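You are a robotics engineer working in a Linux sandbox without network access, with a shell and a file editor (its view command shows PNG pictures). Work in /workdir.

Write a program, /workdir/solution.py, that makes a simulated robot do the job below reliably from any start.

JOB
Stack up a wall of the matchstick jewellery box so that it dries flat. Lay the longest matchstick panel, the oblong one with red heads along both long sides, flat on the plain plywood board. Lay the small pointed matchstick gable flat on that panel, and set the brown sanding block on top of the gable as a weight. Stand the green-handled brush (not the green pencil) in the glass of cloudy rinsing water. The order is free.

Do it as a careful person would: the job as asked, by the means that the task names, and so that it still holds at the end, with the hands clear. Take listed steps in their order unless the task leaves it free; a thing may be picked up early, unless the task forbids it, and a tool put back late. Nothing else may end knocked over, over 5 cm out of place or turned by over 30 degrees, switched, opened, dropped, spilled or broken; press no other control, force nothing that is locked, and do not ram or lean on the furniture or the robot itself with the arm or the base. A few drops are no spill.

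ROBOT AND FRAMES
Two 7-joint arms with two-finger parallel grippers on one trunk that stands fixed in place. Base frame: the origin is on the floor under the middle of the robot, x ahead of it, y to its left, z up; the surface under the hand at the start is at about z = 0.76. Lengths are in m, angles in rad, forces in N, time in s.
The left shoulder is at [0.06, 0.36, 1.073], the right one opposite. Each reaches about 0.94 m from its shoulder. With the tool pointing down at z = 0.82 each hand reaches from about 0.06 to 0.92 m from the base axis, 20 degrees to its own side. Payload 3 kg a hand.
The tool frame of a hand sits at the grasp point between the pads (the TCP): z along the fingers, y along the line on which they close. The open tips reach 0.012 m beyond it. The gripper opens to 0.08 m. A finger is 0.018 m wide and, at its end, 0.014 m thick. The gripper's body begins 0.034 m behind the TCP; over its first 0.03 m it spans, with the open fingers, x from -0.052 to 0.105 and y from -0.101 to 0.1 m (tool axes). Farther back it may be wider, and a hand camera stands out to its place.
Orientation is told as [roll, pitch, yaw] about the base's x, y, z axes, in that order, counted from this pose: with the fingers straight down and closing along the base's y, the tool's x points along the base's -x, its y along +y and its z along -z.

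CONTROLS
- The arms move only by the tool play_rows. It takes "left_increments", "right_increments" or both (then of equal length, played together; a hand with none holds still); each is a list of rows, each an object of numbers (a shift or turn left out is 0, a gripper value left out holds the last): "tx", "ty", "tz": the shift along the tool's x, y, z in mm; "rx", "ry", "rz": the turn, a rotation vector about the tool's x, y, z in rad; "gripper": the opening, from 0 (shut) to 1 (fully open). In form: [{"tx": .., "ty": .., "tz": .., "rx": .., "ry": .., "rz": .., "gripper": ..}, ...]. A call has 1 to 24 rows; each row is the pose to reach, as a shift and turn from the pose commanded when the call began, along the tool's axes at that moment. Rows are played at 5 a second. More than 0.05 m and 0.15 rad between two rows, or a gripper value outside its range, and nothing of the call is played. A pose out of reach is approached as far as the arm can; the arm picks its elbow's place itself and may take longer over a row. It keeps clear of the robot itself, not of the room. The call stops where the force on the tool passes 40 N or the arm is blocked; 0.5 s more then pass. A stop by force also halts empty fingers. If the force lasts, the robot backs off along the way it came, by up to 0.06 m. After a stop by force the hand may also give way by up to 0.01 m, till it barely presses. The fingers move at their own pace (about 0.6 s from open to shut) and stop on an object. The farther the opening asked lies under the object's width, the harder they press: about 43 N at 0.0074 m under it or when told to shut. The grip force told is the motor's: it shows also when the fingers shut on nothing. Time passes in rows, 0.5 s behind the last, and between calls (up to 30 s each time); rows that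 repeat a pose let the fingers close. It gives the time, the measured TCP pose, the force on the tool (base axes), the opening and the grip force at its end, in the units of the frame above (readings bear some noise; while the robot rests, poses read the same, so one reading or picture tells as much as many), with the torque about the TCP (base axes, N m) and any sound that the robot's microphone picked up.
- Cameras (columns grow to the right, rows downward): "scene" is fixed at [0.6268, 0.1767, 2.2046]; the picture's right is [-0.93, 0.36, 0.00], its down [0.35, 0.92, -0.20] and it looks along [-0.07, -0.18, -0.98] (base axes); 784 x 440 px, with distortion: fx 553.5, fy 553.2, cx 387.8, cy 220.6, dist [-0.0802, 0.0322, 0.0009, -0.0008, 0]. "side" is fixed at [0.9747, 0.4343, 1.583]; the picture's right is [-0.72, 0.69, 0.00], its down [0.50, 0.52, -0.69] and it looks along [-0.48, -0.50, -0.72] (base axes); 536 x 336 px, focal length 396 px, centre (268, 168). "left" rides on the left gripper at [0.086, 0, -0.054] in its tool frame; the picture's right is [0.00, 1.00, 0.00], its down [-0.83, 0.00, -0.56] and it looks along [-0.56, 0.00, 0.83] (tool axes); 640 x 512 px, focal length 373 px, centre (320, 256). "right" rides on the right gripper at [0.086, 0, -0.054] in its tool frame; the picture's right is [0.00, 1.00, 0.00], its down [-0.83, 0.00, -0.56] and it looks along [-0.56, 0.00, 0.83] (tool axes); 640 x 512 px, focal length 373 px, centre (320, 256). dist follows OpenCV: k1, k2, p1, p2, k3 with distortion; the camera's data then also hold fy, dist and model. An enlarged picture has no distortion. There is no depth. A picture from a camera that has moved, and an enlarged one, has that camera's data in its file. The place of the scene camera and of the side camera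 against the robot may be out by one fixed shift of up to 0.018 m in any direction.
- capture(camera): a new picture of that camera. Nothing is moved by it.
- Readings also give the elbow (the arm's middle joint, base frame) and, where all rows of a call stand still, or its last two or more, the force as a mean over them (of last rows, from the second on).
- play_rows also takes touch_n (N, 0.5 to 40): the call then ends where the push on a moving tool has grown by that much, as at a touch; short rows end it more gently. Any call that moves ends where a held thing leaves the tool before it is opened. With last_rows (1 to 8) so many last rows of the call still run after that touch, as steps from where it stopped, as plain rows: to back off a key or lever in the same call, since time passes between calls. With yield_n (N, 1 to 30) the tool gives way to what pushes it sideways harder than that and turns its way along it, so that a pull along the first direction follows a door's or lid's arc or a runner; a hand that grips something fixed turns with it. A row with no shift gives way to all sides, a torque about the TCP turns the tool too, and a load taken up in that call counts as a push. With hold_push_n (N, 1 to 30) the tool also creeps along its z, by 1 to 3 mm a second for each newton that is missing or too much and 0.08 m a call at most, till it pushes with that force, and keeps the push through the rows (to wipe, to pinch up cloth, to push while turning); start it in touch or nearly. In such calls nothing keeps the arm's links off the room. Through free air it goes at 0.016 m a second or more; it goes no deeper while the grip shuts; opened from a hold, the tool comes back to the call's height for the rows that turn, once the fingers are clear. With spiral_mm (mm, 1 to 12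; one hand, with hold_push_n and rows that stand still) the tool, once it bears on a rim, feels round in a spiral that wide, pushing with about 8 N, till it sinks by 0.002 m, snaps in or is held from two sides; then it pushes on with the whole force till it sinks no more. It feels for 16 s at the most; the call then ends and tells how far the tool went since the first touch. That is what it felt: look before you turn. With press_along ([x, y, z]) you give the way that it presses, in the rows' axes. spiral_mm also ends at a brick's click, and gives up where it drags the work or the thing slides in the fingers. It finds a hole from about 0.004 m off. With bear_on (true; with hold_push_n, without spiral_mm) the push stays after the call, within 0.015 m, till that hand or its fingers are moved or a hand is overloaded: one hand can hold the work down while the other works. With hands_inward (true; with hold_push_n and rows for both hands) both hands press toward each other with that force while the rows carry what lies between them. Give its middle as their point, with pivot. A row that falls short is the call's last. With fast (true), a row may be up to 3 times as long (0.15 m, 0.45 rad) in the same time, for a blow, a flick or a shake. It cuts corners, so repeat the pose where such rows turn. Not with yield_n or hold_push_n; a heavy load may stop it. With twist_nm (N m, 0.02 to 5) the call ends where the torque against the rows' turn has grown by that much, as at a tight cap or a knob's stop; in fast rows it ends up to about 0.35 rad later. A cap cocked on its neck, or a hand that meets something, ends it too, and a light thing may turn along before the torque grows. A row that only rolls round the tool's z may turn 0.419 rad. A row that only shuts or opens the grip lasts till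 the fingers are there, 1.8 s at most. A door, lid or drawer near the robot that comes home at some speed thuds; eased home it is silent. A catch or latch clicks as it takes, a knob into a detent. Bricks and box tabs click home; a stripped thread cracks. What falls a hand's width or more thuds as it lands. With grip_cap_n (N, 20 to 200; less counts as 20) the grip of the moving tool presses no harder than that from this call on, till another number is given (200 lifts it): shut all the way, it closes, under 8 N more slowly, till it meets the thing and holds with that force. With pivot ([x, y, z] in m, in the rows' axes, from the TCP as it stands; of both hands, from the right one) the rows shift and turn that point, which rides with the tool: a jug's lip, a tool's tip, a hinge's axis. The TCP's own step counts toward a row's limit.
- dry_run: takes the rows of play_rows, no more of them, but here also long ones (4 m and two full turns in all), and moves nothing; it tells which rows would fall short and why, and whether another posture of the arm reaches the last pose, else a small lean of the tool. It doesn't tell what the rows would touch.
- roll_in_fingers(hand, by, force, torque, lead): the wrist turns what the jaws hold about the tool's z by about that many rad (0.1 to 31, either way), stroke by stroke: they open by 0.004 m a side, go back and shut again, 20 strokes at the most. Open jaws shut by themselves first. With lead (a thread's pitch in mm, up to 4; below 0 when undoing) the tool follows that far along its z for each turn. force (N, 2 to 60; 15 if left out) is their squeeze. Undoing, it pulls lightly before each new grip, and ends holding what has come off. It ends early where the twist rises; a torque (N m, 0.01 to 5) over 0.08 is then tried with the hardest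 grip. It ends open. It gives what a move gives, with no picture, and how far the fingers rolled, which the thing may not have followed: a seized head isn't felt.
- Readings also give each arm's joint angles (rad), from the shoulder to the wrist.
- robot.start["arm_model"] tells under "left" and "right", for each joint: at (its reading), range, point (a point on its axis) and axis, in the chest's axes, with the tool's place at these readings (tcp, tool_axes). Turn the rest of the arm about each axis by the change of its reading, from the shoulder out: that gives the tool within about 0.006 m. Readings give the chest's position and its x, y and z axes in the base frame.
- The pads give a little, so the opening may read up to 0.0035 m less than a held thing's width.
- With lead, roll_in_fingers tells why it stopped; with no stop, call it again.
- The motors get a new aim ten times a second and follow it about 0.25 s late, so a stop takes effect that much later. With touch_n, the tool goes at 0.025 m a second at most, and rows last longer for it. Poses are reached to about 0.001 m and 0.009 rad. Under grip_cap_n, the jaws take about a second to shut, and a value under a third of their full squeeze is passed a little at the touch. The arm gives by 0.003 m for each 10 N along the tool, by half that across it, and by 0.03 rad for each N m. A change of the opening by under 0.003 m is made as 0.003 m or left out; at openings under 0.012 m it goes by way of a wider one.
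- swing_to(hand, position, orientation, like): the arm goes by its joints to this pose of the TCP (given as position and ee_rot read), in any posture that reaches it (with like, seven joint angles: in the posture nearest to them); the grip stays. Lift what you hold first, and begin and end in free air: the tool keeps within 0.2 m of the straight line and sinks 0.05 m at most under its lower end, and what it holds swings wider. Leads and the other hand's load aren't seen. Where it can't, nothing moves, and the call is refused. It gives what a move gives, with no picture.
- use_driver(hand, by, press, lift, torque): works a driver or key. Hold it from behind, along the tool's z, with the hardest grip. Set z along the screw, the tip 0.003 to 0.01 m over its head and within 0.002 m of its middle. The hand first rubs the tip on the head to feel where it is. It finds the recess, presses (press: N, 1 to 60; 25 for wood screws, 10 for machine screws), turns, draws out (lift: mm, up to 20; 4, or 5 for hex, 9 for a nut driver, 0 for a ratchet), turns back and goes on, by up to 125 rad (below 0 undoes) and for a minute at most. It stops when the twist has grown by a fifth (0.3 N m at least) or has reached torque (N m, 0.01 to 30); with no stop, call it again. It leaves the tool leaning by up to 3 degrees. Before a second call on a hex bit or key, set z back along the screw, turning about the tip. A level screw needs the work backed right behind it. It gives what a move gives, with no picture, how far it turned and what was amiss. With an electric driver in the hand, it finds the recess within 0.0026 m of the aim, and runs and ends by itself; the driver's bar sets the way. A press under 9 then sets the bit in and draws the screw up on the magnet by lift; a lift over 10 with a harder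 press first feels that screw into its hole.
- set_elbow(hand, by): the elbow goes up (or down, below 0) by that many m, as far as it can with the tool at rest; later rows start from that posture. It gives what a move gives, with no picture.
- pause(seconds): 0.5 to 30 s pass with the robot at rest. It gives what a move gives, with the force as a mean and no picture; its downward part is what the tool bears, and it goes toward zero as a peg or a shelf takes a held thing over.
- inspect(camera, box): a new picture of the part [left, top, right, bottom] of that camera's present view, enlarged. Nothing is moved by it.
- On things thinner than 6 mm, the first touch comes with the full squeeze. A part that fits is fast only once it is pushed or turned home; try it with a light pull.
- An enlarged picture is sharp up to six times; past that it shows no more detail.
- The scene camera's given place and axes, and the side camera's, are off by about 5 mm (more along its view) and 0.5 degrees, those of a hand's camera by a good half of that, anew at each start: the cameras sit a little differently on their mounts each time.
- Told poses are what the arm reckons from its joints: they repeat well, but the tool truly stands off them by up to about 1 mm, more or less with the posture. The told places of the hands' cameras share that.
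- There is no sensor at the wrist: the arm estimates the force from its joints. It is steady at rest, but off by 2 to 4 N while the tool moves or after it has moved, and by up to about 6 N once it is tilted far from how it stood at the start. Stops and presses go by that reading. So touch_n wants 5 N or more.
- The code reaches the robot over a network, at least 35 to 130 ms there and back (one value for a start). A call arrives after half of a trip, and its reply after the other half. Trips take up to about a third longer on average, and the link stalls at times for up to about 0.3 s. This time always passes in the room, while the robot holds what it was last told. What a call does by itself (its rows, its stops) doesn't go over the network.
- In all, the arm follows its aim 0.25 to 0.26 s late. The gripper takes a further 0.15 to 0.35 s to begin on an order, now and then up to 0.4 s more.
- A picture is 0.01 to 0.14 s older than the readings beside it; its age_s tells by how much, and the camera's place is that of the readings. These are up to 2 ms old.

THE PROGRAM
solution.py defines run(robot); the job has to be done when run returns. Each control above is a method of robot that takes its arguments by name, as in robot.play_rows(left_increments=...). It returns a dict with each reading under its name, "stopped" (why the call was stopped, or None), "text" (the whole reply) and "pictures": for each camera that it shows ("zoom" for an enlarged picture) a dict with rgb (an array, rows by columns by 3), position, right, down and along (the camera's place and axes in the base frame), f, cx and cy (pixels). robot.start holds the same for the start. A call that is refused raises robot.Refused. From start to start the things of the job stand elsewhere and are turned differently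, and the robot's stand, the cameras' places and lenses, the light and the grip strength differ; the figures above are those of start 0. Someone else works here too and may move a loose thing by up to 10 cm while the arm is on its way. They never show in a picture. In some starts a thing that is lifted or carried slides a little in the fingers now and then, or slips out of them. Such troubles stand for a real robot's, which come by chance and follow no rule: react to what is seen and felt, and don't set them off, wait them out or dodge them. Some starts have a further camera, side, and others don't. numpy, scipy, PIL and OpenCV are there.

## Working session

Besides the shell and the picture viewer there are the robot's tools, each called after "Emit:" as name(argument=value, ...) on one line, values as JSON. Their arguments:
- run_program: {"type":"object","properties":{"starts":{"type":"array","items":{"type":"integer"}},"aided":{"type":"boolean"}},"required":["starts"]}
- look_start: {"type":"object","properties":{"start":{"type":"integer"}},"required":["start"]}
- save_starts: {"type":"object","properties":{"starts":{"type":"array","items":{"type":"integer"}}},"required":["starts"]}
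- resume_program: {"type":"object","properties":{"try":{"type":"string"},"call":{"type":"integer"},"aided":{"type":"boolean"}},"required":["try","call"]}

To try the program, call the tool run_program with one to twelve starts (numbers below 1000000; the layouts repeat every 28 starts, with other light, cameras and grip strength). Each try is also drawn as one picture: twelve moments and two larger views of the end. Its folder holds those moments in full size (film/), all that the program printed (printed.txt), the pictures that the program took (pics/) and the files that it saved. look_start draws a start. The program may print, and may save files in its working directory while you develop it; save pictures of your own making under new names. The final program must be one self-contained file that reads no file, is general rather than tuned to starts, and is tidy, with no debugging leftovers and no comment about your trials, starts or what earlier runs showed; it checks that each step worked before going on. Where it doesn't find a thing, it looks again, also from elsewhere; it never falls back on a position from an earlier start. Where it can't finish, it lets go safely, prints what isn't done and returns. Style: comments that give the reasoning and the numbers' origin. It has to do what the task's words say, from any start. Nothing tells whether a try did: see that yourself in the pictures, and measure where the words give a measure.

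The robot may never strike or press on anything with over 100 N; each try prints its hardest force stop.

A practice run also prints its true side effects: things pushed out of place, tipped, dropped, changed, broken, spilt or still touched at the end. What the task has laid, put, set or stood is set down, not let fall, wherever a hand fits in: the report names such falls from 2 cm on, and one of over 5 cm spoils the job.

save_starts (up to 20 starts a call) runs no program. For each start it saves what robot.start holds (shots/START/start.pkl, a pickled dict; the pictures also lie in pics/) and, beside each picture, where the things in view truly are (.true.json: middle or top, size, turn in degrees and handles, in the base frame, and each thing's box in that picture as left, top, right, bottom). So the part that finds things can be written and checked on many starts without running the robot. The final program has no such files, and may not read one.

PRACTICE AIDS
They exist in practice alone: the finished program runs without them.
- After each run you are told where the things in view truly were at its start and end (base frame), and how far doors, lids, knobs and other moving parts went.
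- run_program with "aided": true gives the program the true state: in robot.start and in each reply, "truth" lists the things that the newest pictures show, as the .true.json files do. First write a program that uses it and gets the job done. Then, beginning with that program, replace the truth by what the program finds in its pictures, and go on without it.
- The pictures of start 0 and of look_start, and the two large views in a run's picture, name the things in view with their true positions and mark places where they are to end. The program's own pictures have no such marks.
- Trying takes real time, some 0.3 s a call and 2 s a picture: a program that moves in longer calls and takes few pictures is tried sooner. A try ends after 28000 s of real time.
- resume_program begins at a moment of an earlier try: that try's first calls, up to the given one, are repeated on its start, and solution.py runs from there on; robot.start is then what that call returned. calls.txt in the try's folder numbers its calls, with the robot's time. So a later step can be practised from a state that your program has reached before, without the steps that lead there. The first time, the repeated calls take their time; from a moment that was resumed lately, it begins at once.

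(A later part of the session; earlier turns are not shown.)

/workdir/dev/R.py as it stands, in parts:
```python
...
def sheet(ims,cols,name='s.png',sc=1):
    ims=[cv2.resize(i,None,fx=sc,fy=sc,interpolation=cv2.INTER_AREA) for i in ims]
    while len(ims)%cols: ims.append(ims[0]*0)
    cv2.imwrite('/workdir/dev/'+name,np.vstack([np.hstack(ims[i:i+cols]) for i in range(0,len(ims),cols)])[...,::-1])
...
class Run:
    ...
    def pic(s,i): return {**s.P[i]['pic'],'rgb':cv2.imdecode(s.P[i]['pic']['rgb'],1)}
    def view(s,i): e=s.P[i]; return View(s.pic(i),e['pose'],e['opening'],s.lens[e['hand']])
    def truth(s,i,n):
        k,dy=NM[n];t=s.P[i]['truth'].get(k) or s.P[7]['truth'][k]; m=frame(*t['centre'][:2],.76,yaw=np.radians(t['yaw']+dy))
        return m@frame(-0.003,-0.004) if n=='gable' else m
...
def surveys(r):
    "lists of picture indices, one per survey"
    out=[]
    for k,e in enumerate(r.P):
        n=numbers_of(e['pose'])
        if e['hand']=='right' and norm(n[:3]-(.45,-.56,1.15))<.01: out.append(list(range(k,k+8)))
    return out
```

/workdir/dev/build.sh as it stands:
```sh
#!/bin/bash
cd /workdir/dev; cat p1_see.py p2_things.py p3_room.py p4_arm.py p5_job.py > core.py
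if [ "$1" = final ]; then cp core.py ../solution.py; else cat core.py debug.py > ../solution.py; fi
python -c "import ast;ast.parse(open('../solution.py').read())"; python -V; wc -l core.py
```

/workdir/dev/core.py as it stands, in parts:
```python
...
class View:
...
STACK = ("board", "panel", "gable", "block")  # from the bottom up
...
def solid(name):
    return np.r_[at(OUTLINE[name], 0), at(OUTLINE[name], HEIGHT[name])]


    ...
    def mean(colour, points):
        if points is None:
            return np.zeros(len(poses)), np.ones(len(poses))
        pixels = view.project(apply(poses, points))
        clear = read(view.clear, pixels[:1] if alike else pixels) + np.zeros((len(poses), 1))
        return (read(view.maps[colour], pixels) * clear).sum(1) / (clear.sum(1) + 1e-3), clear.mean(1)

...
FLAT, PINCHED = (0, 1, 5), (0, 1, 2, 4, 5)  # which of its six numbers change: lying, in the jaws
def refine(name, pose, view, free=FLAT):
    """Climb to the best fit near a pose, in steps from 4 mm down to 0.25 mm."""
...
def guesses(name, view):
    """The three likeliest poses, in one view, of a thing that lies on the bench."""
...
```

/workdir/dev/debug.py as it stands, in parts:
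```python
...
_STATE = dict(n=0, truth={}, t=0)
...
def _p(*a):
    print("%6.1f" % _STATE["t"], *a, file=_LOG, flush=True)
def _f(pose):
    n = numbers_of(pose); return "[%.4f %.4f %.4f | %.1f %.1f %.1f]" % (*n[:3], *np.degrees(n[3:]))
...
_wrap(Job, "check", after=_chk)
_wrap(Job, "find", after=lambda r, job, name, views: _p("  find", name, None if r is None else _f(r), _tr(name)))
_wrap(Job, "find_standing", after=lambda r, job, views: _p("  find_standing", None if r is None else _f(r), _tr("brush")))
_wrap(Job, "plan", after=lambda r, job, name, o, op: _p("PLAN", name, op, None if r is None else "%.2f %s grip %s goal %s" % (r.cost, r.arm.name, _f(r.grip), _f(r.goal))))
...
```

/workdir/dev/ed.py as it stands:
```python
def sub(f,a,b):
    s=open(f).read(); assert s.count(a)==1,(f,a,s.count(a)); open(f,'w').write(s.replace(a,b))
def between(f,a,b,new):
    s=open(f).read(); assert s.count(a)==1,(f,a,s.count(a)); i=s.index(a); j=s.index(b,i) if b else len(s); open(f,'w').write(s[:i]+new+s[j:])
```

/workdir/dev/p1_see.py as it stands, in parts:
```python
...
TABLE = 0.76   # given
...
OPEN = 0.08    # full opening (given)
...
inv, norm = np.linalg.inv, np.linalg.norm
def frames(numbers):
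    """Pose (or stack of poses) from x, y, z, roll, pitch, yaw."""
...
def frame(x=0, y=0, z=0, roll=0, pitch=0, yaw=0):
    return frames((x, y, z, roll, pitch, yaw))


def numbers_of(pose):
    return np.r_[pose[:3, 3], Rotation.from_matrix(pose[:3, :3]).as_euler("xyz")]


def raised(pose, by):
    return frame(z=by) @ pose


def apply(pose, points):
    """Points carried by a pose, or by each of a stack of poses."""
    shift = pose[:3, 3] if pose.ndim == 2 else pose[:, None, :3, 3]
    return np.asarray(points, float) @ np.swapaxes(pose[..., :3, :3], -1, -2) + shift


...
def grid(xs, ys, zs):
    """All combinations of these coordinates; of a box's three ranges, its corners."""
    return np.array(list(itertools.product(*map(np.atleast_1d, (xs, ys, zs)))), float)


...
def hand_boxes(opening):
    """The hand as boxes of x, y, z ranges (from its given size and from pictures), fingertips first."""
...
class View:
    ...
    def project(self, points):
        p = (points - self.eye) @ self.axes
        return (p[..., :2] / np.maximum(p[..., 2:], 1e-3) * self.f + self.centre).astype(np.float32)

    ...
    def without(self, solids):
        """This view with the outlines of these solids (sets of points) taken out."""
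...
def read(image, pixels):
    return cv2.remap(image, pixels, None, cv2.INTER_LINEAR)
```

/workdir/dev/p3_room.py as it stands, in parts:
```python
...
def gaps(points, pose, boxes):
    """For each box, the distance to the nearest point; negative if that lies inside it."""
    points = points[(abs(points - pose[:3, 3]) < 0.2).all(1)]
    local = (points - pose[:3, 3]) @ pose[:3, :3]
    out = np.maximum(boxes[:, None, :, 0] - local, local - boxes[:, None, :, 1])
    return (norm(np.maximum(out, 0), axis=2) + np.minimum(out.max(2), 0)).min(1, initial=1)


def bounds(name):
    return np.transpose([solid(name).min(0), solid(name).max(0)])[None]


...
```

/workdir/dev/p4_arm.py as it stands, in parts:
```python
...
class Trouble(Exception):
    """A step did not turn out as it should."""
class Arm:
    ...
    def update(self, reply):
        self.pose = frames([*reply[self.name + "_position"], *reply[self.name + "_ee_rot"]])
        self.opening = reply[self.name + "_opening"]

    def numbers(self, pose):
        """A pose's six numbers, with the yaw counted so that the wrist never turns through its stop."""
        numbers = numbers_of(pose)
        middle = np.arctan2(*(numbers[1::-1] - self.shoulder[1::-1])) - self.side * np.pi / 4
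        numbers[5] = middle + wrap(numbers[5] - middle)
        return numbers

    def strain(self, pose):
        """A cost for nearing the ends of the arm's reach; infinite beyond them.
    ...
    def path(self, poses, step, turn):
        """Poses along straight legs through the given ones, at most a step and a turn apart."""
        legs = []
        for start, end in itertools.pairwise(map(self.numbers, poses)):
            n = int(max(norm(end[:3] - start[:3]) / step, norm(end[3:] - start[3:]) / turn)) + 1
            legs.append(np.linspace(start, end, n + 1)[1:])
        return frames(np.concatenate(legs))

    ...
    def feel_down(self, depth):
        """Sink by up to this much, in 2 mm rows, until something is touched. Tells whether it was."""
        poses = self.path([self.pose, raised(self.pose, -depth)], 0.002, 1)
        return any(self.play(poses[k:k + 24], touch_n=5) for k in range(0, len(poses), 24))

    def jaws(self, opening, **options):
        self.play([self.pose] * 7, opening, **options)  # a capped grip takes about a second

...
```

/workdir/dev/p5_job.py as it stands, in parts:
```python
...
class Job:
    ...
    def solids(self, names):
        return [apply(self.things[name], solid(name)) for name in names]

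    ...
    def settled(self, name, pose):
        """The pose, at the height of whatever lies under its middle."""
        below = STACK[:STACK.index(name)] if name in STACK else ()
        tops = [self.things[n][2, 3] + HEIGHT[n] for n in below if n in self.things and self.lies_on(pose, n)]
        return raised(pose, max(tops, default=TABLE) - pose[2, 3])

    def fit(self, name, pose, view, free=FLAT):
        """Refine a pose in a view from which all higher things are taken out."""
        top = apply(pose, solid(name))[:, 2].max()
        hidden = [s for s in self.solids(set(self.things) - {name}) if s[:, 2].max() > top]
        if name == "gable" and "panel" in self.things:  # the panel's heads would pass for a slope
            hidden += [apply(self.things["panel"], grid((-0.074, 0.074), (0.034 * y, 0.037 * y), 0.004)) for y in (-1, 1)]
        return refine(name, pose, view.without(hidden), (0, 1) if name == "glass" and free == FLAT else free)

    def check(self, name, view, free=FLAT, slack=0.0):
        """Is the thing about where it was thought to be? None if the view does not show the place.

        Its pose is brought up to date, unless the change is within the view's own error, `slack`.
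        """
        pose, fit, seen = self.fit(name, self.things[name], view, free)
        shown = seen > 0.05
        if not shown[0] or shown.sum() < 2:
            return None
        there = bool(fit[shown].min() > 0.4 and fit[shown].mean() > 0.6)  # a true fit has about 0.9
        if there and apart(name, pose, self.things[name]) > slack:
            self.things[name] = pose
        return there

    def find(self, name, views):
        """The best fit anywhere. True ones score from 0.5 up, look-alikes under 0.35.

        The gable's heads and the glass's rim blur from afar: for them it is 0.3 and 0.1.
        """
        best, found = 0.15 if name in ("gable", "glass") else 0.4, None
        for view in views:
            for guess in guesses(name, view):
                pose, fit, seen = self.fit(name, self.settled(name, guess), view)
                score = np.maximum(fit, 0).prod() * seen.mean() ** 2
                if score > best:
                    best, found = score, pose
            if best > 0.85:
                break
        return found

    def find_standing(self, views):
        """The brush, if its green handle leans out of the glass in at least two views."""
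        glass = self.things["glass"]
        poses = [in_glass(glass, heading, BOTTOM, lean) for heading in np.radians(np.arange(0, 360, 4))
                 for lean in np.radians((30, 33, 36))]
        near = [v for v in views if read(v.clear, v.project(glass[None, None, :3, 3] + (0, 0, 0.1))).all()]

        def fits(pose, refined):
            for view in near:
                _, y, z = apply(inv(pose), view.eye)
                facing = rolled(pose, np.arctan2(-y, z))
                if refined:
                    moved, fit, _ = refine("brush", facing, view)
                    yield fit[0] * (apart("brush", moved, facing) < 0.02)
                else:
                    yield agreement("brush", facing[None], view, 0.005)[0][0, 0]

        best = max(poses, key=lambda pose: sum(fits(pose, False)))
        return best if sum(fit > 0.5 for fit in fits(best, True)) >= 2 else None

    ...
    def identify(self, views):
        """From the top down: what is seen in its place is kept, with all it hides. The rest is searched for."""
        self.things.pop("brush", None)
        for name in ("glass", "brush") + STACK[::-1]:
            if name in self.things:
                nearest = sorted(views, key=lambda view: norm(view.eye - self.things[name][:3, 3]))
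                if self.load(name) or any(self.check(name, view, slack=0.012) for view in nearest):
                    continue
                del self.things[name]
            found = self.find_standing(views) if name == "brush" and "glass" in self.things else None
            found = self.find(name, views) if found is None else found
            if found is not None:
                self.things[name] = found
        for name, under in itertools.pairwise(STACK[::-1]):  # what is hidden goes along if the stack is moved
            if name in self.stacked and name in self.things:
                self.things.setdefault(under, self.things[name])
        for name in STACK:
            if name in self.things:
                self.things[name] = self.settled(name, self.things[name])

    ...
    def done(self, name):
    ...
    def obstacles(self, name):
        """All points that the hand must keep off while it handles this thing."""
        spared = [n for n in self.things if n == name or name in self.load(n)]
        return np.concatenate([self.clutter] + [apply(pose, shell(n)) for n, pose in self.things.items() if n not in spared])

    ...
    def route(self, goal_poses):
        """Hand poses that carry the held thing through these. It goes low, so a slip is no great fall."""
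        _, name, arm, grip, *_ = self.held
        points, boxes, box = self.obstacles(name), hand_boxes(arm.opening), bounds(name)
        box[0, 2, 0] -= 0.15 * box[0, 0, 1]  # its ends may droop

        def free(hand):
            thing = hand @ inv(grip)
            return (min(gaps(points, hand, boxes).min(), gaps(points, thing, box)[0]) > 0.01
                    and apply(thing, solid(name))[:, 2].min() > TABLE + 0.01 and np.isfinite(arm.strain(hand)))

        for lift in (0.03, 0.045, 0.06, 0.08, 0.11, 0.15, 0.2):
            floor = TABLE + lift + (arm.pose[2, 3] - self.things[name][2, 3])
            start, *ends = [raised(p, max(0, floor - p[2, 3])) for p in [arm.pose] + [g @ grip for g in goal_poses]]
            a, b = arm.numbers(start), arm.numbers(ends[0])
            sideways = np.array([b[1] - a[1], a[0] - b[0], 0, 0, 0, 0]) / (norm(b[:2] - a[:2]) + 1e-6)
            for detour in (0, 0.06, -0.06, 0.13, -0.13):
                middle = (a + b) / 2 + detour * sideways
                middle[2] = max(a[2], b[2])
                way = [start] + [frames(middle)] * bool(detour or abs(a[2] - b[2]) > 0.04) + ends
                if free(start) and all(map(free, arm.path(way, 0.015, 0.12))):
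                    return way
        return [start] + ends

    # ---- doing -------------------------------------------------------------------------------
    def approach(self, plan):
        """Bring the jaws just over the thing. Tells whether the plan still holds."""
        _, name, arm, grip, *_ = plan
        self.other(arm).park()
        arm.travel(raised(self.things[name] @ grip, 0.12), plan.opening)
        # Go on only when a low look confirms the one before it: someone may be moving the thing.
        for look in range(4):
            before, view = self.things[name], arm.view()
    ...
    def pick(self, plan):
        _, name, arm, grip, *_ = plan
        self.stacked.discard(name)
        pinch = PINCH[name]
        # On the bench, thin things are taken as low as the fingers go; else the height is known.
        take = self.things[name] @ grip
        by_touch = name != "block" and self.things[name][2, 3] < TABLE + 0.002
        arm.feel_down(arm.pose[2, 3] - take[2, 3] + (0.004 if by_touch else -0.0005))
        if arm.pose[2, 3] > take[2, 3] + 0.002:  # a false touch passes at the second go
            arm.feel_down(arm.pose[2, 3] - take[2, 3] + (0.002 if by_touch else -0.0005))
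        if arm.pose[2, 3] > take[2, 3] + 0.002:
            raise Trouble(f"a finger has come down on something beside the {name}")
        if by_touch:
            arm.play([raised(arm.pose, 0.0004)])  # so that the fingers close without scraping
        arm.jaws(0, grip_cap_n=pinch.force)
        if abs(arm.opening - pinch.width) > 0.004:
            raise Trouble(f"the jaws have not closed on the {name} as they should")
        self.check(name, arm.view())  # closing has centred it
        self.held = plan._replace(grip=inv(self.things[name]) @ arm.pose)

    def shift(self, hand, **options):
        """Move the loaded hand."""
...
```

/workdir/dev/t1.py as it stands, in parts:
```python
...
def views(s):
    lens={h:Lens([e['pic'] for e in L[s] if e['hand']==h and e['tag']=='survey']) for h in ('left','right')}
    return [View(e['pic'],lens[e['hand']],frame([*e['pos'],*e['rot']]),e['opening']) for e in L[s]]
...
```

```bash
cd /workdir; sed -n '/133.0 PLAN block 0.08/,/245.3 PLAN/p' runs/012_start15/dbg.txt | grep -v "brush\|glass" | cut -c1-230; cat runs/012_start15/printed.txt; sed -n '/238.5 PLAN/,/276.0 SURVEY/p' runs/012_start20/dbg.txt | cut -c1-230; cd dev; cat > t16.py <<'E'
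from R import *
r=Run('012_start20')
S=surveys(r); print(S)
idx=S[3]
T=r.truth(idx[-1],'gable'); T=raised(T,.009)
P=r.P[idx[0]]['things']['panel']
ims=[]
for i in idx[:4]:
    v=r.view(i); u=v.project(T[:3,3]).astype(int); print(i,u)
    g=guesses('gable',v); print([numbers_of(x).round(3) for x in g])
    hid=[apply(P, grid((-0.074, 0.074), (0.034 * y, 0.037 * y), 0.004)) for y in (-1, 1)]
    print(refine('gable',T,v.without(hid))[1:])
    u=np.clip(u,80,(560,432))
    ims.append(r.pic(i)['rgb'][u[1]-80:u[1]+80,u[0]-80:u[0]+80])
sheet(ims,4,sc=2.4)
E
python t16.py
```

```text
 133.0 PLAN block 0.08 5.32 left grip [0.0200 0.0000 0.0200 | 0.0 17.2 0.0] goal [0.4931 0.0844 0.7720 | 0.0 0.0 -151.1]
 133.0 PLAN block 0 3.78 left grip [-0.0035 0.0061 0.0437 | 0.0 8.6 -60.0] goal [0.5374 0.2890 0.7600 | 0.0 0.0 107.7]
 150.7   picture 20 right [0.7534 -0.2149 0.8939 | -0.1 8.7 16.9]
 155.5   picture 21 right [0.7541 -0.2147 0.7947 | 0.2 8.4 17.0]
 160.1   play right [0.7527 -0.2150 0.7728 | 0.0 8.6 16.1] op 0.0200 0.1 [0.7, 0.6, 0.8] {'touch_n': 5} stopped in row 13 (r
 163.2   play right [0.7528 -0.2149 0.7728 | 0.0 8.6 16.1] op 0.0044 40.2 [0.8, 0.7, 0.6] {'grip_cap_n': 40} None
 163.2   picture 22 right [0.7528 -0.2149 0.7728 | 0.0 8.6 16.1]
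 163.2   route [0.7528 -0.2149 0.8028 | 0.0 8.6 16.1] [0.6066 -0.2490 1.0048 | -0.1 -22.4 98.1] [0.4605 -0.2830 1.0048 | -0.1 -53.4 -179.8]
 189.4   picture 23 left [0.5236 0.0360 1.0619 | 0.3 -33.5 -90.2]
 189.4   grip [-0.0587 0.0002 0.0112 | 0.0 9.2 -179.9] true [0.481, -0.284, 0.947] yaw 0 tilt 62 [0.4781 -0.2841 0.9475 | -0.0 62.2 0.0]
 190.7   picture 24 left [0.5236 0.0360 1.0619 | 0.3 -33.5 -90.2]
 190.7   grip [-0.0589 0.0002 0.0113 | 0.0 9.0 -179.9] true [0.479, -0.283, 0.947] yaw 0 tilt 62 [0.4762 -0.2828 0.9475 | 0.1 62.0 0.1]
 193.2   picture 25 left [0.5236 0.0360 1.0619 | 0.3 -33.5 -90.2]
 193.2   grip [-0.0591 0.0002 0.0115 | 0.0 8.9 -179.9] true [0.485, -0.283, 0.906] yaw 0 tilt 62 [0.4820 -0.2834 0.9064 | -0.0 61.9 0.0]
 199.8   play right [0.4782 -0.2833 0.9141 | -0.1 -53.0 -179.8] op 0.0304 0.1 [2.2, -1.3, -0.1] {} None
 201.3   picture 26 left [0.5236 0.0360 1.0619 | 0.3 -33.5 -90.2]
 201.3   picture 27 right [0.5339 -0.2837 0.9561 | -0.1 -53.0 -179.8]
 201.3   find_standing [0.4940 -0.2811 0.8438 | 0.0 54.0 -4.0] true [0.496, -0.282, 0.846] yaw -2 tilt 56
 224.0 PLAN block 0.08 5.32 left grip [0.0200 0.0000 0.0200 | 0.0 17.2 0.0] goal [0.4931 0.0844 0.7720 | 0.0 0.0 -151.1]
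 224.0 PLAN block 0 3.78 left grip [-0.0035 0.0061 0.0437 | 0.0 8.6 -60.0] goal [0.5374 0.2890 0.7600 | 0.0 0.0 107.7]
 229.6   picture 28 left [0.5400 0.3434 0.9234 | -0.3 8.8 47.8]
 229.6   check block True [0.5440 0.3497 0.7600 | 0.0 0.0 107.7] d [ 1.5  0.8  0.   0.   0.  -0. ] [1. 1. 1.] [1. 1. 1.] true [0.544, 0.349, 0.775] yaw 107 tilt 0
 233.4   picture 29 left [0.5396 0.3449 0.8474 | 0.0 8.4 47.4]
 233.4   check block True [0.5437 0.3499 0.7600 | 0.0 0.0 107.9] d [0.3 0.3 0.  0.  0.  0.3] [0.99 1.   0.99] [0.69 0.94 0.83] true [0.544, 0.349, 0.775] yaw 107 tilt 0
 240.4   play left [0.5389 0.3448 0.8035 | 0.0 8.4 47.9] op 0.0000 30.9 [1.0, 1.2, -0.8] {'touch_n': 5} stopped in row 24 (l
 245.3   picture 30 left [0.5335 0.2847 0.9108 | -0.1 8.4 47.9]
 245.3   check block True [0.5390 0.2890 0.7600 | 0.0 0.0 107.7] d [-0.5 -1.5  0.   0.   0.  -0. ] [1. 1. 1.] [1. 1. 1.] true [0.539, 0.288, 0.775] yaw 107 tilt 0
 245.3 PLAN block 0.08 0.41 left grip [-0.0100 0.0000 0.0200 | 0.0 0.0 180.0] goal [0.4931 0.0844 0.7720 | 0.0 0.0 28.9]
All done.
 238.5 PLAN gable 0.066 1.32 right grip [0.0000 0.0073 0.0125 | 0.0 0.0 0.0] goal [0.4513 -0.2893 0.7690 | 0.0 0.0 99.6]
 245.7   picture 41 right [0.8096 -0.1788 0.8920 | 0.3 0.3 105.6]
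 245.7   check gable True [0.8161 -0.1752 0.7600 | 0.0 0.0 105.1] d [ 2.   0.   0.   0.   0.  -0.4] [0.95 0.95 0.85] [1. 1. 1.] true [0.813, -0.173, 0.762] yaw -255 tilt 0
 250.7   picture 42 right [0.8096 -0.1770 0.7894 | -0.1 -0.1 104.9]
 250.7   check gable True [0.8164 -0.1754 0.7600 | 0.0 0.0 105.5] d [-0.3 -0.2  0.   0.   0.   0.4] [0.95 0.95 1.  ] [1. 1. 1.] true [0.813, -0.173, 0.762] yaw -255 tilt 0
 255.0   play right [0.8095 -0.1776 0.7719 | -0.1 -0.1 105.4] op 0.0660 0.1 [1.2, 0.4, -1.1] {'touch_n': 5} stopped in row 11 (r
 258.0   play right [0.8095 -0.1777 0.7720 | -0.1 -0.1 105.4] op 0.0494 21.4 [1.0, 0.6, -1.5] {'grip_cap_n': 20} None
 258.0   picture 43 right [0.8095 -0.1777 0.7720 | -0.1 -0.1 105.4]
 258.0   check gable True [0.8160 -0.1760 0.7600 | 0.0 0.0 106.3] d [-0.5  0.5  0.   0.   0.   0.8] [0.95 0.95 1.  ] [0.95 0.95 0.25] true [0.812, -0.173, 0.762] yaw -255 tilt 0
 258.0   grip [0.0002 0.0067 0.0120 | -0.1 -0.1 -0.9] HELD gable mid [  4.  -4. -10.] yaw -0 tilt 0 op 0.0494
 258.0   route [0.8095 -0.1777 0.8020 | -0.1 -0.1 105.4] [0.4446 -0.2903 0.8030 | -0.1 -0.1 98.8] [0.4446 -0.2903 0.8030 | -0.1 -0.1 98.8]
 264.1   play right [0.4461 -0.2913 0.8031 | -0.2 -0.2 99.0] op 0.0187 0.0 [2.4, -1.1, 0.2] {} stopped in row 20 (right hand): the held thing left the tool; the commanded pose is now the measured one
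 264.1 TROUBLE the right arm was stopped: stopped in row 20 (right hand): the held thing left the tool; the commanded pose is now the measured one
 266.6   play right [0.4465 -0.2913 0.8031 | -0.2 -0.2 99.1] op 0.0658 0.1 [2.9, 0.5, -0.8] {} None
 276.0 SURVEY
[[0, 1, 2, 3, 4, 5, 6, 7], [13, 14, 15, 16, 17, 18, 19, 20], [26, 27, 28, 29, 30, 31, 32, 33], [44, 45, 46, 47, 48, 49, 50, 51], [71, 72, 73, 74, 75, 76, 77, 78]]
44 [545 252]
[array([ 0.468, -0.254,  0.76 ,  0.   ,  0.   ,  1.745]), array([ 0.426, -0.296,  0.76 ,  0.   ,  0.   , -1.396]), array([ 0.417, -0.257,  0.76 ,  0.   ,  0.   , -1.396])]
(array([0.824, 0.905]), array([0.952, 0.952]))
45 [457 -11]
[array([ 0.471, -0.281,  0.76 ,  0.   ,  0.   ,  1.745]), array([ 0.465, -0.245,  0.76 ,  0.   ,  0.   ,  1.745]), array([ 0.477, -0.32 ,  0.76 ,  0.   ,  0.   ,  1.745])]
(array([0.   , 0.999]), array([0. , 0.1]))
46 [191 -11]
[array([ 0.471, -0.287,  0.76 ,  0.   ,  0.   ,  1.745]), array([ 0.465, -0.254,  0.76 ,  0.   ,  0.   ,  1.745]), array([ 0.477, -0.323,  0.76 ,  0.   ,  0.   ,  1.745])]
(array([0.   , 0.999]), array([0.4, 0.1]))
47 [213 227]
[array([ 0.468, -0.26 ,  0.76 ,  0.   ,  0.   ,  1.745]), array([ 0.417, -0.26 ,  0.76 ,  0.   ,  0.   , -1.396]), array([ 0.426, -0.305,  0.76 ,  0.   ,  0.   , -1.396])]
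(array([0.963, 0.752]), array([0.952, 0.952]))
```

View /workdir/dev/s.png

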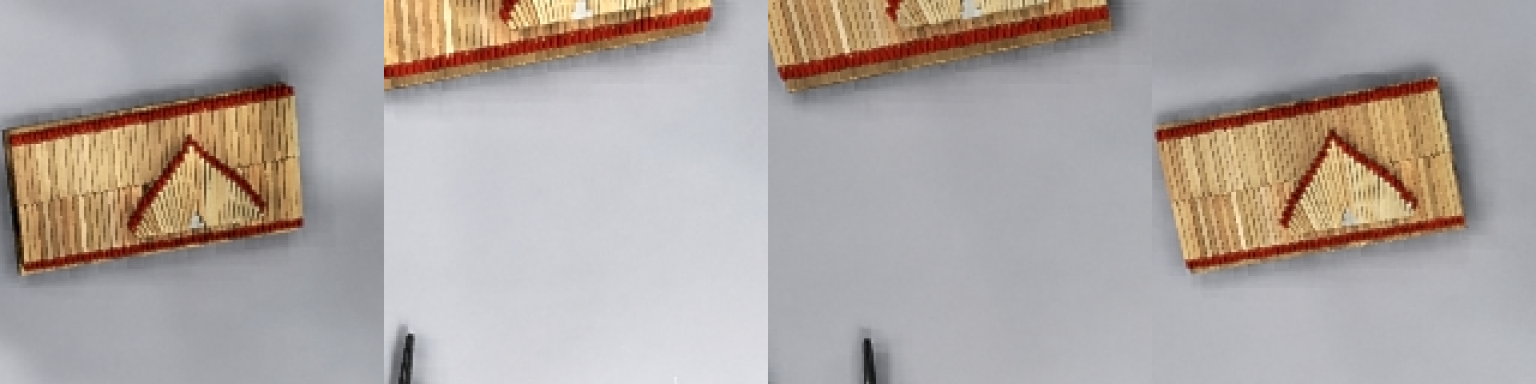

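```bash
cd /workdir/dev; cat > e3.py <<'E'
from ed import *
f='p5_job.py'
between(f,'''    def fit(self, name, pose, view, free=FLAT):''','''    def check(self''','''    def decoys(self, name):
        """The panel's rows of heads, which would pass for a slope of the gable."""
        if name != "gable" or "panel" not in self.things:
            return []
        return [apply(self.things["panel"], grid((-0.074, 0.074), (0.034 * y, 0.037 * y), 0.004)) for y in (-1, 1)]

    def fit(self, name, pose, view, free=FLAT):
        """Refine a pose in a view from which all higher things are taken out."""
        top = apply(pose, solid(name))[:, 2].max()
        higher = [s for s in self.solids(set(self.things) - {name}) if s[:, 2].max() > top]
        if name == "glass" and free == FLAT:
            free = (0, 1)
        return refine(name, pose, view.without(higher + self.decoys(name)), free)

''')
between(f,'''        best, found = 0.15 if name''','''    def find_standing''','''        best, found, tried = 0.15 if name in ("gable", "glass") else 0.4, None, []

        def consider(guess, view, weight=1.0):
            nonlocal best, found
            pose, fit, seen = self.fit(name, guess, view)
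            score = weight * np.maximum(fit, 0).prod() * seen.mean() ** 2
            if score > best:
                best, found = score, pose

        for view in views:
            for guess in guesses(name, view.without(self.decoys(name))):
                tried.append((self.settled(name, guess), view))
                consider(*tried[-1])
            if best > 0.85:
                break
        if found is None and name in STACK[1:]:  # after a slip it may lean or lie on something flat
            for guess, view in tried:
                consider(raised(guess, 0.004), view, 0.8)
        return found

''')
sub(f,'''    def find_standing(self, views):
        """The brush, if its green handle leans out of the glass in at least two views."""''','''    def find_standing(self, views, least=2):
        """The brush, if its green handle leans out of the glass in at least so many views."""''')
sub(f,"fits(best, True)) >= 2 else None","fits(best, True)) >= least else None")
sub(f,'''        self.things.pop("brush", None)
        for name in ("glass", "brush")''','''        least = 1 if self.done("brush") else 2  # once it has been seen standing, one view confirms it
        self.things.pop("brush", None)
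        for name in ("glass", "brush")''')
sub(f,"found = self.find_standing(views) if name","found = self.find_standing(views, least) if name")
between(f,'''        # On the bench, thin things are taken''','''        if by_touch:
''','''        # Thin things are taken as low as the fingers go. On the stack, the height is known.
        lying = self.settled(name, self.things[name])
        by_touch = name != "block" and lying[2, 3] < TABLE + 0.002
        lowest, highest = (lying @ grip)[2, 3], (self.things[name] @ grip)[2, 3] + 0.002
        arm.feel_down(arm.pose[2, 3] - lowest + (0.004 if by_touch else -0.0005))
        if arm.pose[2, 3] > lowest + 0.002:  # a false touch passes at the second go
            arm.feel_down(arm.pose[2, 3] - lowest + (0.002 if by_touch else -0.0005))
        if arm.pose[2, 3] > highest:
            raise Trouble(f"a finger has come down on something beside the {name}")
''')
between(f,'''        """Hand poses that carry the held thing''','''    # ---- doing''','''        """Hand poses that carry the held thing through these: low, and over bare bench where it can."""
        _, name, arm, grip, *_ = self.held
        points, boxes, box = self.obstacles(name), hand_boxes(arm.opening), bounds(name)
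        box[0, 2, 0] -= 0.15 * box[0, 0, 1]  # its ends may droop
        beneath = box - [(0, 0), (0, 0), (0.2, 0)]

        def free(hand):
            thing = hand @ inv(grip)
            return (min(gaps(points, hand, boxes).min(), gaps(points, thing, box)[0]) > 0.01
                    and apply(thing, solid(name))[:, 2].min() > TABLE + 0.01 and np.isfinite(arm.strain(hand)))

        for lift in (0.03, 0.045, 0.06, 0.08, 0.11, 0.15, 0.2):
            floor = TABLE + lift + (arm.pose[2, 3] - self.things[name][2, 3])
            start, *ends = [raised(p, max(0, floor - p[2, 3])) for p in [arm.pose] + [g @ grip for g in goal_poses]]
            a, b = arm.numbers(start), arm.numbers(ends[0])
            sideways = np.array([b[1] - a[1], a[0] - b[0], 0, 0, 0, 0]) / (norm(b[:2] - a[:2]) + 1e-6)
            ways = []
            for detour in (0, 0.06, -0.06, 0.13, -0.13):
                middle = (a + b) / 2 + detour * sideways
                middle[2] = max(a[2], b[2])
                way = [start] + [frames(middle)] * bool(detour or abs(a[2] - b[2]) > 0.04) + ends
                hands = arm.path(way, 0.015, 0.12)
                if free(start) and all(map(free, hands)):
                    over_things = sum(gaps(points, hand @ inv(grip), beneath)[0] < 0 for hand in hands)
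                    ways.append((over_things + 30 * abs(detour), way))
            if ways:
                return min(ways, key=lambda pair: pair[0])[1]
        return [start] + ends

''')
sub('debug.py','lambda r, job, name, views: _p("  find"','lambda r, job, name, views: _p("  find"')
sub('debug.py','after=lambda r, job, views: _p("  find_standing"','after=lambda r, job, views, least=2: _p("  find_standing"')
E
python e3.py; ./build.sh; cat > t19.py <<'E'
# false scores of the lifted cue sets, and the search through Job.find
from R import *
class Rb: start={f'{h}_{k}':v for h in('left','right') for k,v in (('position',[0,0,1]),('ee_rot',[0,0,0]),('opening',.08))}
r=Run('012_start20'); idx=surveys(r)[3]; j=Job(Rb); j.things=dict(r.P[idx[0]]['things'])
print(numbers_of(j.find('gable',[r.view(i) for i in idx])))
for d in ['009_start3','009_start6','010_start7','010_start8','010_start9','010_start10','010_start12','010_start19','010_start22','012_start11','012_start13','012_start14','012_start15']:
    r=Run(d); V=[r.view(i) for i in range(8)]; out=[]
    for name in STACK[1:]:
        tm=r.truth(7,name); T=[0];F=[(0,0)]
        for v in V:
            for c in guesses(name,v):
                p,fit,seen=refine(name,raised(c,.004),v); q=np.maximum(fit,0).prod()*seen.mean()**2
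                if norm((p-tm)[:2,3])<.012: T.append(q)
                else: F.append((round(q,2),p[:2,3].round(2).tolist()))
        out.append('%s %.2f F%s'%(name,max(T),max(F,key=lambda f:f[0])))
    print(d,*out,flush=True)
E
python t19.py
```

```text
Python 3.13.15
1177 core.py
[ 0.456 -0.275  0.769  0.     0.     1.745]
009_start3 panel 0.97 F(0.27, [0.76, 0.73]) gable 0.94 F(0.03, [0.8, -0.64]) block 1.00 F(0.2, [0.75, 0.7])
009_start6 panel 0.96 F(0.03, [0.81, 0.69]) gable 0.92 F(0.2, [0.85, 0.06]) block 1.00 F(0.14, [0.62, 0.31])
010_start7 panel 1.00 F(0.18, [0.71, 0.62]) gable 0.88 F(0.05, [0.78, -0.64]) block 0.92 F(0.13, [0.5, 0.07])
010_start8 panel 0.99 F(0.23, [0.76, 0.67]) gable 0.91 F(0.04, [0.83, -0.58]) block 0.99 F(0.19, [0.54, 0.41])
010_start9 panel 0.98 F(0.22, [0.76, 0.68]) gable 0.89 F(0.23, [0.64, 0.05]) block 0.99 F(0.16, [0.74, 0.66])
010_start10 panel 0.99 F(0.17, [0.76, 0.61]) gable 0.79 F(0.17, [0.71, 0.03]) block 0.96 F(0.18, [0.39, 0.22])
010_start12 panel 1.00 F(0.2, [0.76, 0.68]) gable 0.89 F(0.05, [0.8, -0.69]) block 1.00 F(0.27, [0.75, 0.65])
010_start19 panel 0.97 F(0.2, [0.75, 0.73]) gable 0.89 F(0.1, [0.8, -0.64]) block 1.00 F(0.36, [0.47, 0.19])
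010_start22 panel 1.00 F(0.31, [0.76, 0.67]) gable 0.91 F(0.05, [0.74, 0.7]) block 1.00 F(0.2, [0.75, 0.65])
012_start11 panel 0.99 F(0.24, [0.76, 0.67]) gable 0.68 F(0.04, [0.83, -0.57]) block 1.00 F(0.17, [0.53, 0.36])
012_start13 panel 0.99 F(0.19, [0.76, 0.64]) gable 0.87 F(0.03, [0.71, 0.05]) block 0.99 F(0.1, [0.75, 0.6])
012_start14 panel 0.99 F(0.28, [0.71, 0.71]) gable 0.93 F(0.05, [0.75, -0.64]) block 1.00 F(0.22, [0.7, 0.7])
012_start15 panel 0.98 F(0.29, [0.76, 0.73]) gable 0.92 F(0.05, [0.74, 0.75]) block 1.00 F(0.16, [0.58, 0.33])
```

```bash
cd /workdir/dev; cat > e4.py <<'E'
from ed import *
f='p5_job.py'
between(f,'''    def find(self, name, views):''','''    def find_standing''','''    def find(self, name, views, lift=0.0):
        """The best fit anywhere. True ones score from 0.5 up, look-alikes under 0.35.

        The gable's heads and the glass's rim blur from afar: for them it is 0.3 and 0.1.
        """
        best, found = 0.15 if name in ("gable", "glass") and not lift else 0.4, None
        for view in views:
            for guess in guesses(name, view.without(self.decoys(name))):
                pose, fit, seen = self.fit(name, raised(self.settled(name, guess), lift), view)
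                score = np.maximum(fit, 0).prod() * seen.mean() ** 2
                if score > best:
                    best, found = score, pose
            if best > 0.85:
                break
        if found is None and name in STACK[1:] and not lift:  # after a slip it may lie or lean on something
            return self.find(name, views, 0.004)
        return found

''')
sub('debug.py','lambda r, job, name, views: _p("  find", name,','lambda r, job, name, views, lift=0: _p("  find", name, lift,')
E
python e4.py; cat > drop.py <<'E'

# ---- practice-only: let each thing go once at an awkward place --------------------------------
_dropped = set()
_lay = Job.lay
def _lay2(job, goal, support=None):
    name, arm = job.held.name, job.held.arm
    if support and name not in _dropped:
        _dropped.add(name)
        rng = np.random.default_rng(int(abs(goal[0, 3]) * 100) + len(name) + ord(name[0]))
        a, d = rng.uniform(0, 2 * np.pi), rng.uniform(0.025, 0.05)
        if rng.random() < 0.5: a = np.pi / 2 * rng.choice((-1, 1))
        base = job.things["board"]
        to = frame(*apply(base, (d * np.cos(a) * 1.6, d * np.sin(a), 0))[:2], goal[2, 3], yaw=numbers_of(goal)[5] + rng.uniform(-.6, .6))
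        flat = [t for k, t in _STATE["truth"].items() if ("panel" in k and "long" not in k or k == "pencil") and np.isfinite(arm.strain(frame(*t["centre"], yaw=numbers_of(job.things[name])[5]) @ job.held.grip))]
        if flat and rng.random() < 0.35 and name != "block":
            t = flat[rng.integers(len(flat))]; to = frame(*t["centre"][:2], 0.765, yaw=numbers_of(job.things[name])[5]); _p("DROP on", t["name"])
        _p("DROP", name, _f(inv(base) @ to))
        for hand in job.route([raised(to, 0.022)]): job.shift(hand)
        arm.jaws(OPEN); arm.jaws(0)
        raise Trouble("dropped on purpose")
    return _lay(job, goal, support)
Job.lay = _lay2
E
cat > build.sh <<'E'
#!/bin/bash
cd /workdir/dev; cat p1_see.py p2_things.py p3_room.py p4_arm.py p5_job.py > core.py
if [ "$1" = final ]; then cp core.py ../solution.py; else cat core.py debug.py "$@" > ../solution.py; fi
python -c "import ast;ast.parse(open('../solution.py').read())"; wc -l core.py
E
sed -i 's/PLAN\\|TROUBLE/DROP\\|PLAN\\|TROUBLE/' sm.sh; ./build.sh drop.py; python - <<'E'
from R import *
r=Run('012_start15'); print(list(r.P[7]['truth']))
E
```

```text
1170 core.py
['long matchstick panel', 'plywood base', 'matchstick gable', 'sanding block', 'glue brush', 'water glass', 'spray bottle trigger', 'matchbox', 'green matchbox tray', 'blue matchbox tray', 'sponge', 'purple matchbox tray', 'match', 'varnish jar lid', 'red paint jar lid', 'spray bottle', 'paint brush', 'varnish jar', 'desk fan vanes', 'varnish brush', 'red paint jar', 'rinsing glass', 'card strip', 'glue bottle cap', 'tweezers', 'tweezer leg']
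```

Emit:
run_program(starts=[16,17,18,21], aided=true)

```text
start 16: the program ran to its end; ended at 582 s after 286 calls; force stops 0; side effects: none; picture: runs/013_start16/film.png
truly, at the start (base frame, m): long matchstick panel middle [0.752, 0.067, 0.763], turned 156.0 degrees; plywood base middle [0.559, 0.087, 0.762], turned 128.0 degrees; matchstick gable middle [0.79, -0.135, 0.762], turned -99.0 degrees; sanding block middle [0.418, 0.109, 0.775], turned 82.0 degrees; glue brush middle [0.629, -0.192, 0.764], turned 1.0 degrees; water glass top [0.436, -0.155, 0.769], turned -179.0 degrees; varnish brush middle [0.702, -0.294, 0.766], turned -4.0 degrees; paint brush middle [0.696, -0.343, 0.765], turned 7.0 degrees; rinsing glass middle [0.436, -0.155, 0.803], turned -179.0 degrees; match middle [0.656, 0.324, 0.761], turned -43.0 degrees; match middle [0.63, 0.34, 0.761], turned -71.0 degrees; tweezers middle [0.732, 0.313, 0.764], turned 93.0 degrees; match middle [0.687, 0.324, 0.761], turned -114.0 degrees; match middle [0.616, 0.351, 0.761], turned -66.0 degrees; match middle [0.626, 0.356, 0.764], turned 33.0 degrees; match middle [0.674, 0.339, 0.761], turned 106.0 degrees
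truly, at the end (base frame, m): long matchstick panel middle [0.56, 0.089, 0.767], turned 122.0 degrees; plywood base middle [0.56, 0.087, 0.762], turned 128.0 degrees; matchstick gable middle [0.558, 0.085, 0.771], turned 26.0 degrees; sanding block middle [0.545, 0.079, 0.787], turned 123.0 degrees; glue brush middle [0.408, -0.155, 0.846], turned 0.0 degrees; water glass top [0.436, -0.155, 0.769], turned -179.0 degrees; spray bottle trigger middle [0.776, -0.607, 0.985], turned to -0.0 degrees (shut 0.0, open 20.0); matchbox middle [0.635, 0.58, 0.767], turned -96.0 degrees; green matchbox tray middle [0.635, 0.58, 0.764], slid to 0.0 (shut 0.0, open 0.04); sponge middle [0.665, -0.625, 0.776]; matchbox middle [0.645, 0.495, 0.767], turned 8.0 degrees; blue matchbox tray middle [0.645, 0.495, 0.764], slid to 0.0 (shut 0.0, open 0.04); matchbox middle [0.64, 0.665, 0.767], turned -87.0 degrees; purple matchbox tray middle [0.64, 0.665, 0.764], slid to 0.0 (shut 0.0, open 0.04); match middle [0.616, 0.426, 0.761], turned -88.0 degrees
truly, parts that move: tweezer leg turns from 0 (shut) to 4 (open) degrees: -0 at the start, -0 to -0 on the way, -0 at the end; spray bottle trigger turns from 0 (shut) to 20 (open) degrees: -0 at the start, -0 to -0 on the way, -0 at the end; green matchbox tray slides from 0 (shut) to 40 (open) mm: 0 at the start, 0 to 0 on the way, 0 at the end; blue matchbox tray slides from 0 (shut) to 40 (open) mm: 0 at the start, 0 to 0 on the way, 0 at the end; purple matchbox tray slides from 0 (shut) to 40 (open) mm: 0 at the start, 0 to 0 on the way, 0 at the end; desk fan vanes turns from 0 (shut) to 180 (open) degrees: 0 at the start, 0 to 0 on the way, 0 at the end; dial turns from 0 (shut) to 355 (open) degrees: 0 at the start, 0 to 0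 on the way, 0 at the end
Trying again: dropped on purpose.
Trying again: dropped on purpose.
Trying again: dropped on purpose.
Trying again: the block has not stayed where it was put.
All done.

start 17: the program ran to its end; ended at 866 s after 446 calls; force stops 0; side effects: base was pushed out of place; gable doesn't lie flat; picture: runs/013_start17/film.png
truly, at the start (base frame, m): long matchstick panel middle [0.772, 0.137, 0.763], turned -30.0 degrees; plywood base middle [0.455, 0.068, 0.762], turned 117.0 degrees; matchstick gable middle [0.785, -0.054, 0.762], turned 124.0 degrees; sanding block middle [0.512, 0.459, 0.775], turned -10.0 degrees; glue brush middle [0.666, -0.222, 0.764], turned -19.0 degrees; water glass top [0.406, -0.183, 0.769], turned -129.0 degrees; rinsing glass middle [0.406, -0.183, 0.803], turned -129.0 degrees; match middle [0.616, 0.351, 0.761], turned -66.0 degrees; match middle [0.63, 0.34, 0.761], turned -71.0 degrees; match middle [0.626, 0.356, 0.764], turned 33.0 degrees; match middle [0.656, 0.324, 0.761], turned -43.0 degrees; match middle [0.636, 0.368, 0.761], turned 113.0 degrees; match middle [0.636, 0.373, 0.764], turned 7.0 degrees; varnish brush middle [0.702, -0.294, 0.766], turned -4.0 degrees; match middle [0.674, 0.339, 0.761], turned 106.0 degrees; match middle [0.687, 0.324, 0.761], turned -114.0 degrees
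truly, at the end (base frame, m): long matchstick panel middle [0.513, 0.003, 0.767], turned -76.0 degrees; plywood base middle [0.511, 0.01, 0.762], turned 109.0 degrees; matchstick gable middle [0.576, 0.016, 0.766], turned -160.0 degrees; sanding block middle [0.512, 0.459, 0.775], turned -10.0 degrees; glue brush middle [0.378, -0.182, 0.846], turned 0.0 degrees; water glass top [0.406, -0.183, 0.769], turned -129.0 degrees; spray bottle trigger middle [0.776, -0.607, 0.985], turned to -0.0 degrees (shut 0.0, open 20.0); matchbox middle [0.635, 0.58, 0.767], turned -96.0 degrees; matchbox middle [0.645, 0.495, 0.767], turned 8.0 degrees; sponge middle [0.665, -0.625, 0.776]; blue matchbox tray middle [0.645, 0.495, 0.764], slid to 0.0 (shut 0.0, open 0.04); matchbox middle [0.64, 0.665, 0.767], turned -87.0 degrees
truly, parts that move: spray bottle trigger turns from 0 (shut) to 20 (open) degrees: -0 at the start, -0 to -0 on the way, -0 at the end; blue matchbox tray slides from 0 (shut) to 40 (open) mm: 0 at the start, 0 to 0 on the way, 0 at the end; desk fan vanes turns from 0 (shut) to 180 (open) degrees: 0 at the start, 0 to 0 on the way, 0 at the end; tweezer leg turns from 0 (shut) to 4 (open) degrees: -0 at the start, -0 to -0 on the way, -0 at the end; green matchbox tray slides from 0 (shut) to 40 (open) mm: 0 at the start, 0 to 0 on the way, 0 at the end; lamp switch turns from -8 (shut) to 8 (open) degrees: 8 at the start, 8 to 8 on the way, 8 at the end; top right parts cabinet drawer slides from 0 (shut) to 109 (open) mm: 0 at the start, 0 to 0 on the way, 0 at the end; dial turns from 0 (shut) to 355 (open) degrees: 0 at the start, 0 to 0 on the way, 0 at the end
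Trying again: dropped on purpose.
Trying again: dropped on purpose.
Trying again: a finger has come down on something beside the gable.
Trying again: a finger has come down on something beside the gable.
Trying again: a finger has come down on something beside the gable.
Trying again: a finger has come down on something beside the gable.
Trying again: a finger has come down on something beside the gable.
Trying again: a finger has come down on something beside the gable.
Trying again: a finger has come down on something beside the gable.
Trying again: a finger has come down on something beside the gable.
Not done: the gable is not on the panel; the sanding block is not on the gable.

start 18: the program ran to its end; ended at 972 s after 459 calls; force stops 0; side effects: none; picture: runs/013_start18/film.png
truly, at the start (base frame, m): long matchstick panel middle [0.667, 0.014, 0.763], turned -47.0 degrees; plywood base middle [0.575, -0.152, 0.762], turned -171.0 degrees; matchstick gable middle [0.791, -0.165, 0.762], turned 146.0 degrees; sanding block middle [0.462, 0.018, 0.775], turned 140.0 degrees; glue brush middle [0.695, -0.319, 0.764], turned 3.0 degrees; water glass top [0.395, -0.243, 0.769], turned -147.0 degrees; varnish brush middle [0.702, -0.394, 0.766], turned -4.0 degrees; rinsing glass middle [0.395, -0.243, 0.803], turned -147.0 degrees; paint brush middle [0.696, -0.443, 0.765], turned 7.0 degrees; glue dish middle [0.855, -0.355, 0.773], turned -90.0 degrees; varnish jar lid middle [0.825, -0.535, 0.807], turned -110.0 degrees; card strip middle [0.701, -0.068, 0.76], its own corners [[0.665, -0.054, 0.76], [0.67, -0.091, 0.76], [0.737, -0.083, 0.76], [0.733, -0.046, 0.76]], 100% lying open; varnish jar middle [0.825, -0.535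, 0.785], turned -110.0 degrees; match middle [0.616, 0.251, 0.761], turned -66.0 degrees; match middle [0.63, 0.24, 0.761], turned -71.0 degrees; match middle [0.626, 0.256, 0.764], turned 33.0 degrees
truly, at the end (base frame, m): long matchstick panel middle [0.577, -0.152, 0.767], turned 3.0 degrees; plywood base middle [0.576, -0.152, 0.762], turned -171.0 degrees; matchstick gable middle [0.581, -0.15, 0.771], turned 87.0 degrees; sanding block middle [0.592, -0.21, 0.781], turned 12.0 degrees; glue brush middle [0.367, -0.245, 0.846], turned 3.0 degrees; water glass top [0.395, -0.243, 0.769], turned -147.0 degrees; spray bottle trigger middle [0.776, -0.707, 0.985], turned to -0.0 degrees (shut 0.0, open 20.0); matchbox middle [0.64, 0.565, 0.767], turned -87.0 degrees; purple matchbox tray middle [0.64, 0.565, 0.764], slid to 0.0 (shut 0.0, open 0.04); matchbox middle [0.635, 0.48, 0.767], turned -96.0 degrees; green matchbox tray middle [0.635, 0.48, 0.764], slid to 0.0 (shut 0.0, open 0.04)
truly, parts that move: spray bottle trigger turns from 0 (shut) to 20 (open) degrees: -0 at the start, -0 to -0 on the way, -0 at the end; green matchbox tray slides from 0 (shut) to 40 (open) mm: 0 at the start, 0 to 0 on the way, 0 at the end; blue matchbox tray slides from 0 (shut) to 40 (open) mm: 0 at the start, 0 to 0 on the way, 0 at the end; press wheel turns from 0 (shut) to 1440 (open) degrees: 0 at the start, 0 to 0 on the way, 0 at the end; tweezer leg turns from 0 (shut) to 4 (open) degrees: -0 at the start, -0 to -0 on the way, -0 at the end; purple matchbox tray slides from 0 (shut) to 40 (open) mm: 0 at the start, 0 to 0 on the way, 0 at the end; lamp switch turns from -8 (shut) to 8 (open) degrees: 8 at the start, 8 to 8 on the way, 8 at the end; desk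 fan vanes turns from 0 (shut) to 180 (open) degrees: 0 at the start, 0 to 0 on the way, 0 at the end
Trying again: the panel does not lie still.
Trying again: dropped on purpose.
Trying again: the right arm was stopped: stopped in row 15 (right hand): the held thing left the tool; the commanded pose is now the measured one.
Trying again: dropped on purpose.
Trying again: a finger has come down on something beside the block.
Trying again: a finger has come down on something beside the block.
Trying again: a finger has come down on something beside the block.
Trying again: a finger has come down on something beside the block.
Trying again: a finger has come down on something beside the block.
Trying again: a finger has come down on something beside the block.
Not done: the sanding block is not on the gable.

start 21: the program ran to its end; ended at 847 s after 451 calls; force stops 0; side effects: gable doesn't lie flat; picture: runs/013_start21/film.png
truly, at the start (base frame, m): long matchstick panel middle [0.745, 0.076, 0.763], turned 21.0 degrees; plywood base middle [0.496, -0.073, 0.762], turned -134.0 degrees; matchstick gable middle [0.769, -0.207, 0.762], turned -94.0 degrees; sanding block middle [0.484, 0.215, 0.775], turned -74.0 degrees; glue brush middle [0.695, -0.269, 0.764], turned 3.0 degrees; water glass top [0.486, -0.393, 0.769], turned -41.0 degrees; rinsing glass middle [0.486, -0.393, 0.803], turned -41.0 degrees; paint brush middle [0.696, -0.393, 0.765], turned 7.0 degrees; varnish brush middle [0.702, -0.344, 0.766], turned -4.0 degrees; varnish jar lid middle [0.825, -0.485, 0.807], turned -110.0 degrees; spray bottle trigger middle [0.776, -0.657, 0.985], turned to -0.0 degrees (shut 0.0, open 20.0); varnish jar middle [0.825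, -0.485, 0.785], turned -110.0 degrees; sponge middle [0.665, -0.675, 0.776]; red paint jar lid middle [0.815, -0.565, 0.803], turned -115.0 degrees; matchbox middle [0.64, 0.615, 0.767], turned -87.0 degrees; matchbox middle [0.635, 0.53, 0.767], turned -96.0 degrees
truly, at the end (base frame, m): long matchstick panel middle [0.499, -0.07, 0.767], turned 41.0 degrees; plywood base middle [0.498, -0.073, 0.762], turned -134.0 degrees; matchstick gable middle [0.539, -0.106, 0.767], turned 112.0 degrees; sanding block middle [0.484, 0.215, 0.775], turned -74.0 degrees; glue brush middle [0.458, -0.393, 0.846], turned 0.0 degrees; water glass top [0.486, -0.393, 0.769], turned -41.0 degrees; spray bottle trigger middle [0.776, -0.657, 0.985], turned to -0.0 degrees (shut 0.0, open 20.0); rinsing glass middle [0.486, -0.393, 0.803], turned -41.0 degrees; matchbox middle [0.635, 0.53, 0.767], turned -96.0 degrees; green matchbox tray middle [0.635, 0.53, 0.764], slid to 0.0 (shut 0.0, open 0.04); matchbox middle [0.64, 0.615, 0.767], turned -87.0 degrees; matchbox middle [0.645, 0.445, 0.767], turned 8.0 degrees; sponge middle [0.665, -0.675, 0.776]
truly, parts that move: spray bottle trigger turns from 0 (shut) to 20 (open) degrees: -0 at the start, -0 to -0 on the way, -0 at the end; green matchbox tray slides from 0 (shut) to 40 (open) mm: 0 at the start, 0 to 0 on the way, 0 at the end; blue matchbox tray slides from 0 (shut) to 40 (open) mm: 0 at the start, 0 to 0 on the way, 0 at the end; desk fan vanes turns from 0 (shut) to 180 (open) degrees: 0 at the start, 0 to 0 on the way, 0 at the end; press wheel turns from 0 (shut) to 1440 (open) degrees: 0 at the start, 0 to 0 on the way, 0 at the end; tweezer leg turns from 0 (shut) to 4 (open) degrees: -0 at the start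, -0 to -0 on the way, -0 at the end; lamp switch turns from -8 (shut) to 8 (open) degrees: 8 at the start, 8 to 8 on the way, 8 at the end; top right parts cabinet drawer slides from 0 (shut) to 109 (open) mm: 0 at the start, 0 to 0 on the way, 0 at the end
Trying again: dropped on purpose.
Trying again: the gable is no longer where it was.
Trying again: dropped on purpose.
Trying again: a finger has come down on something beside the gable.
Trying again: a finger has come down on something beside the gable.
Trying again: the gable does not lie still.
Trying again: a finger has come down on something beside the gable.
Trying again: a finger has come down on something beside the gable.
Trying again: a finger has come down on something beside the gable.
Trying again: the gable does not lie still.
Trying again: a finger has come down on something beside the gable.
Not done: the gable is not on the panel; the sanding block is not on the gable.
```

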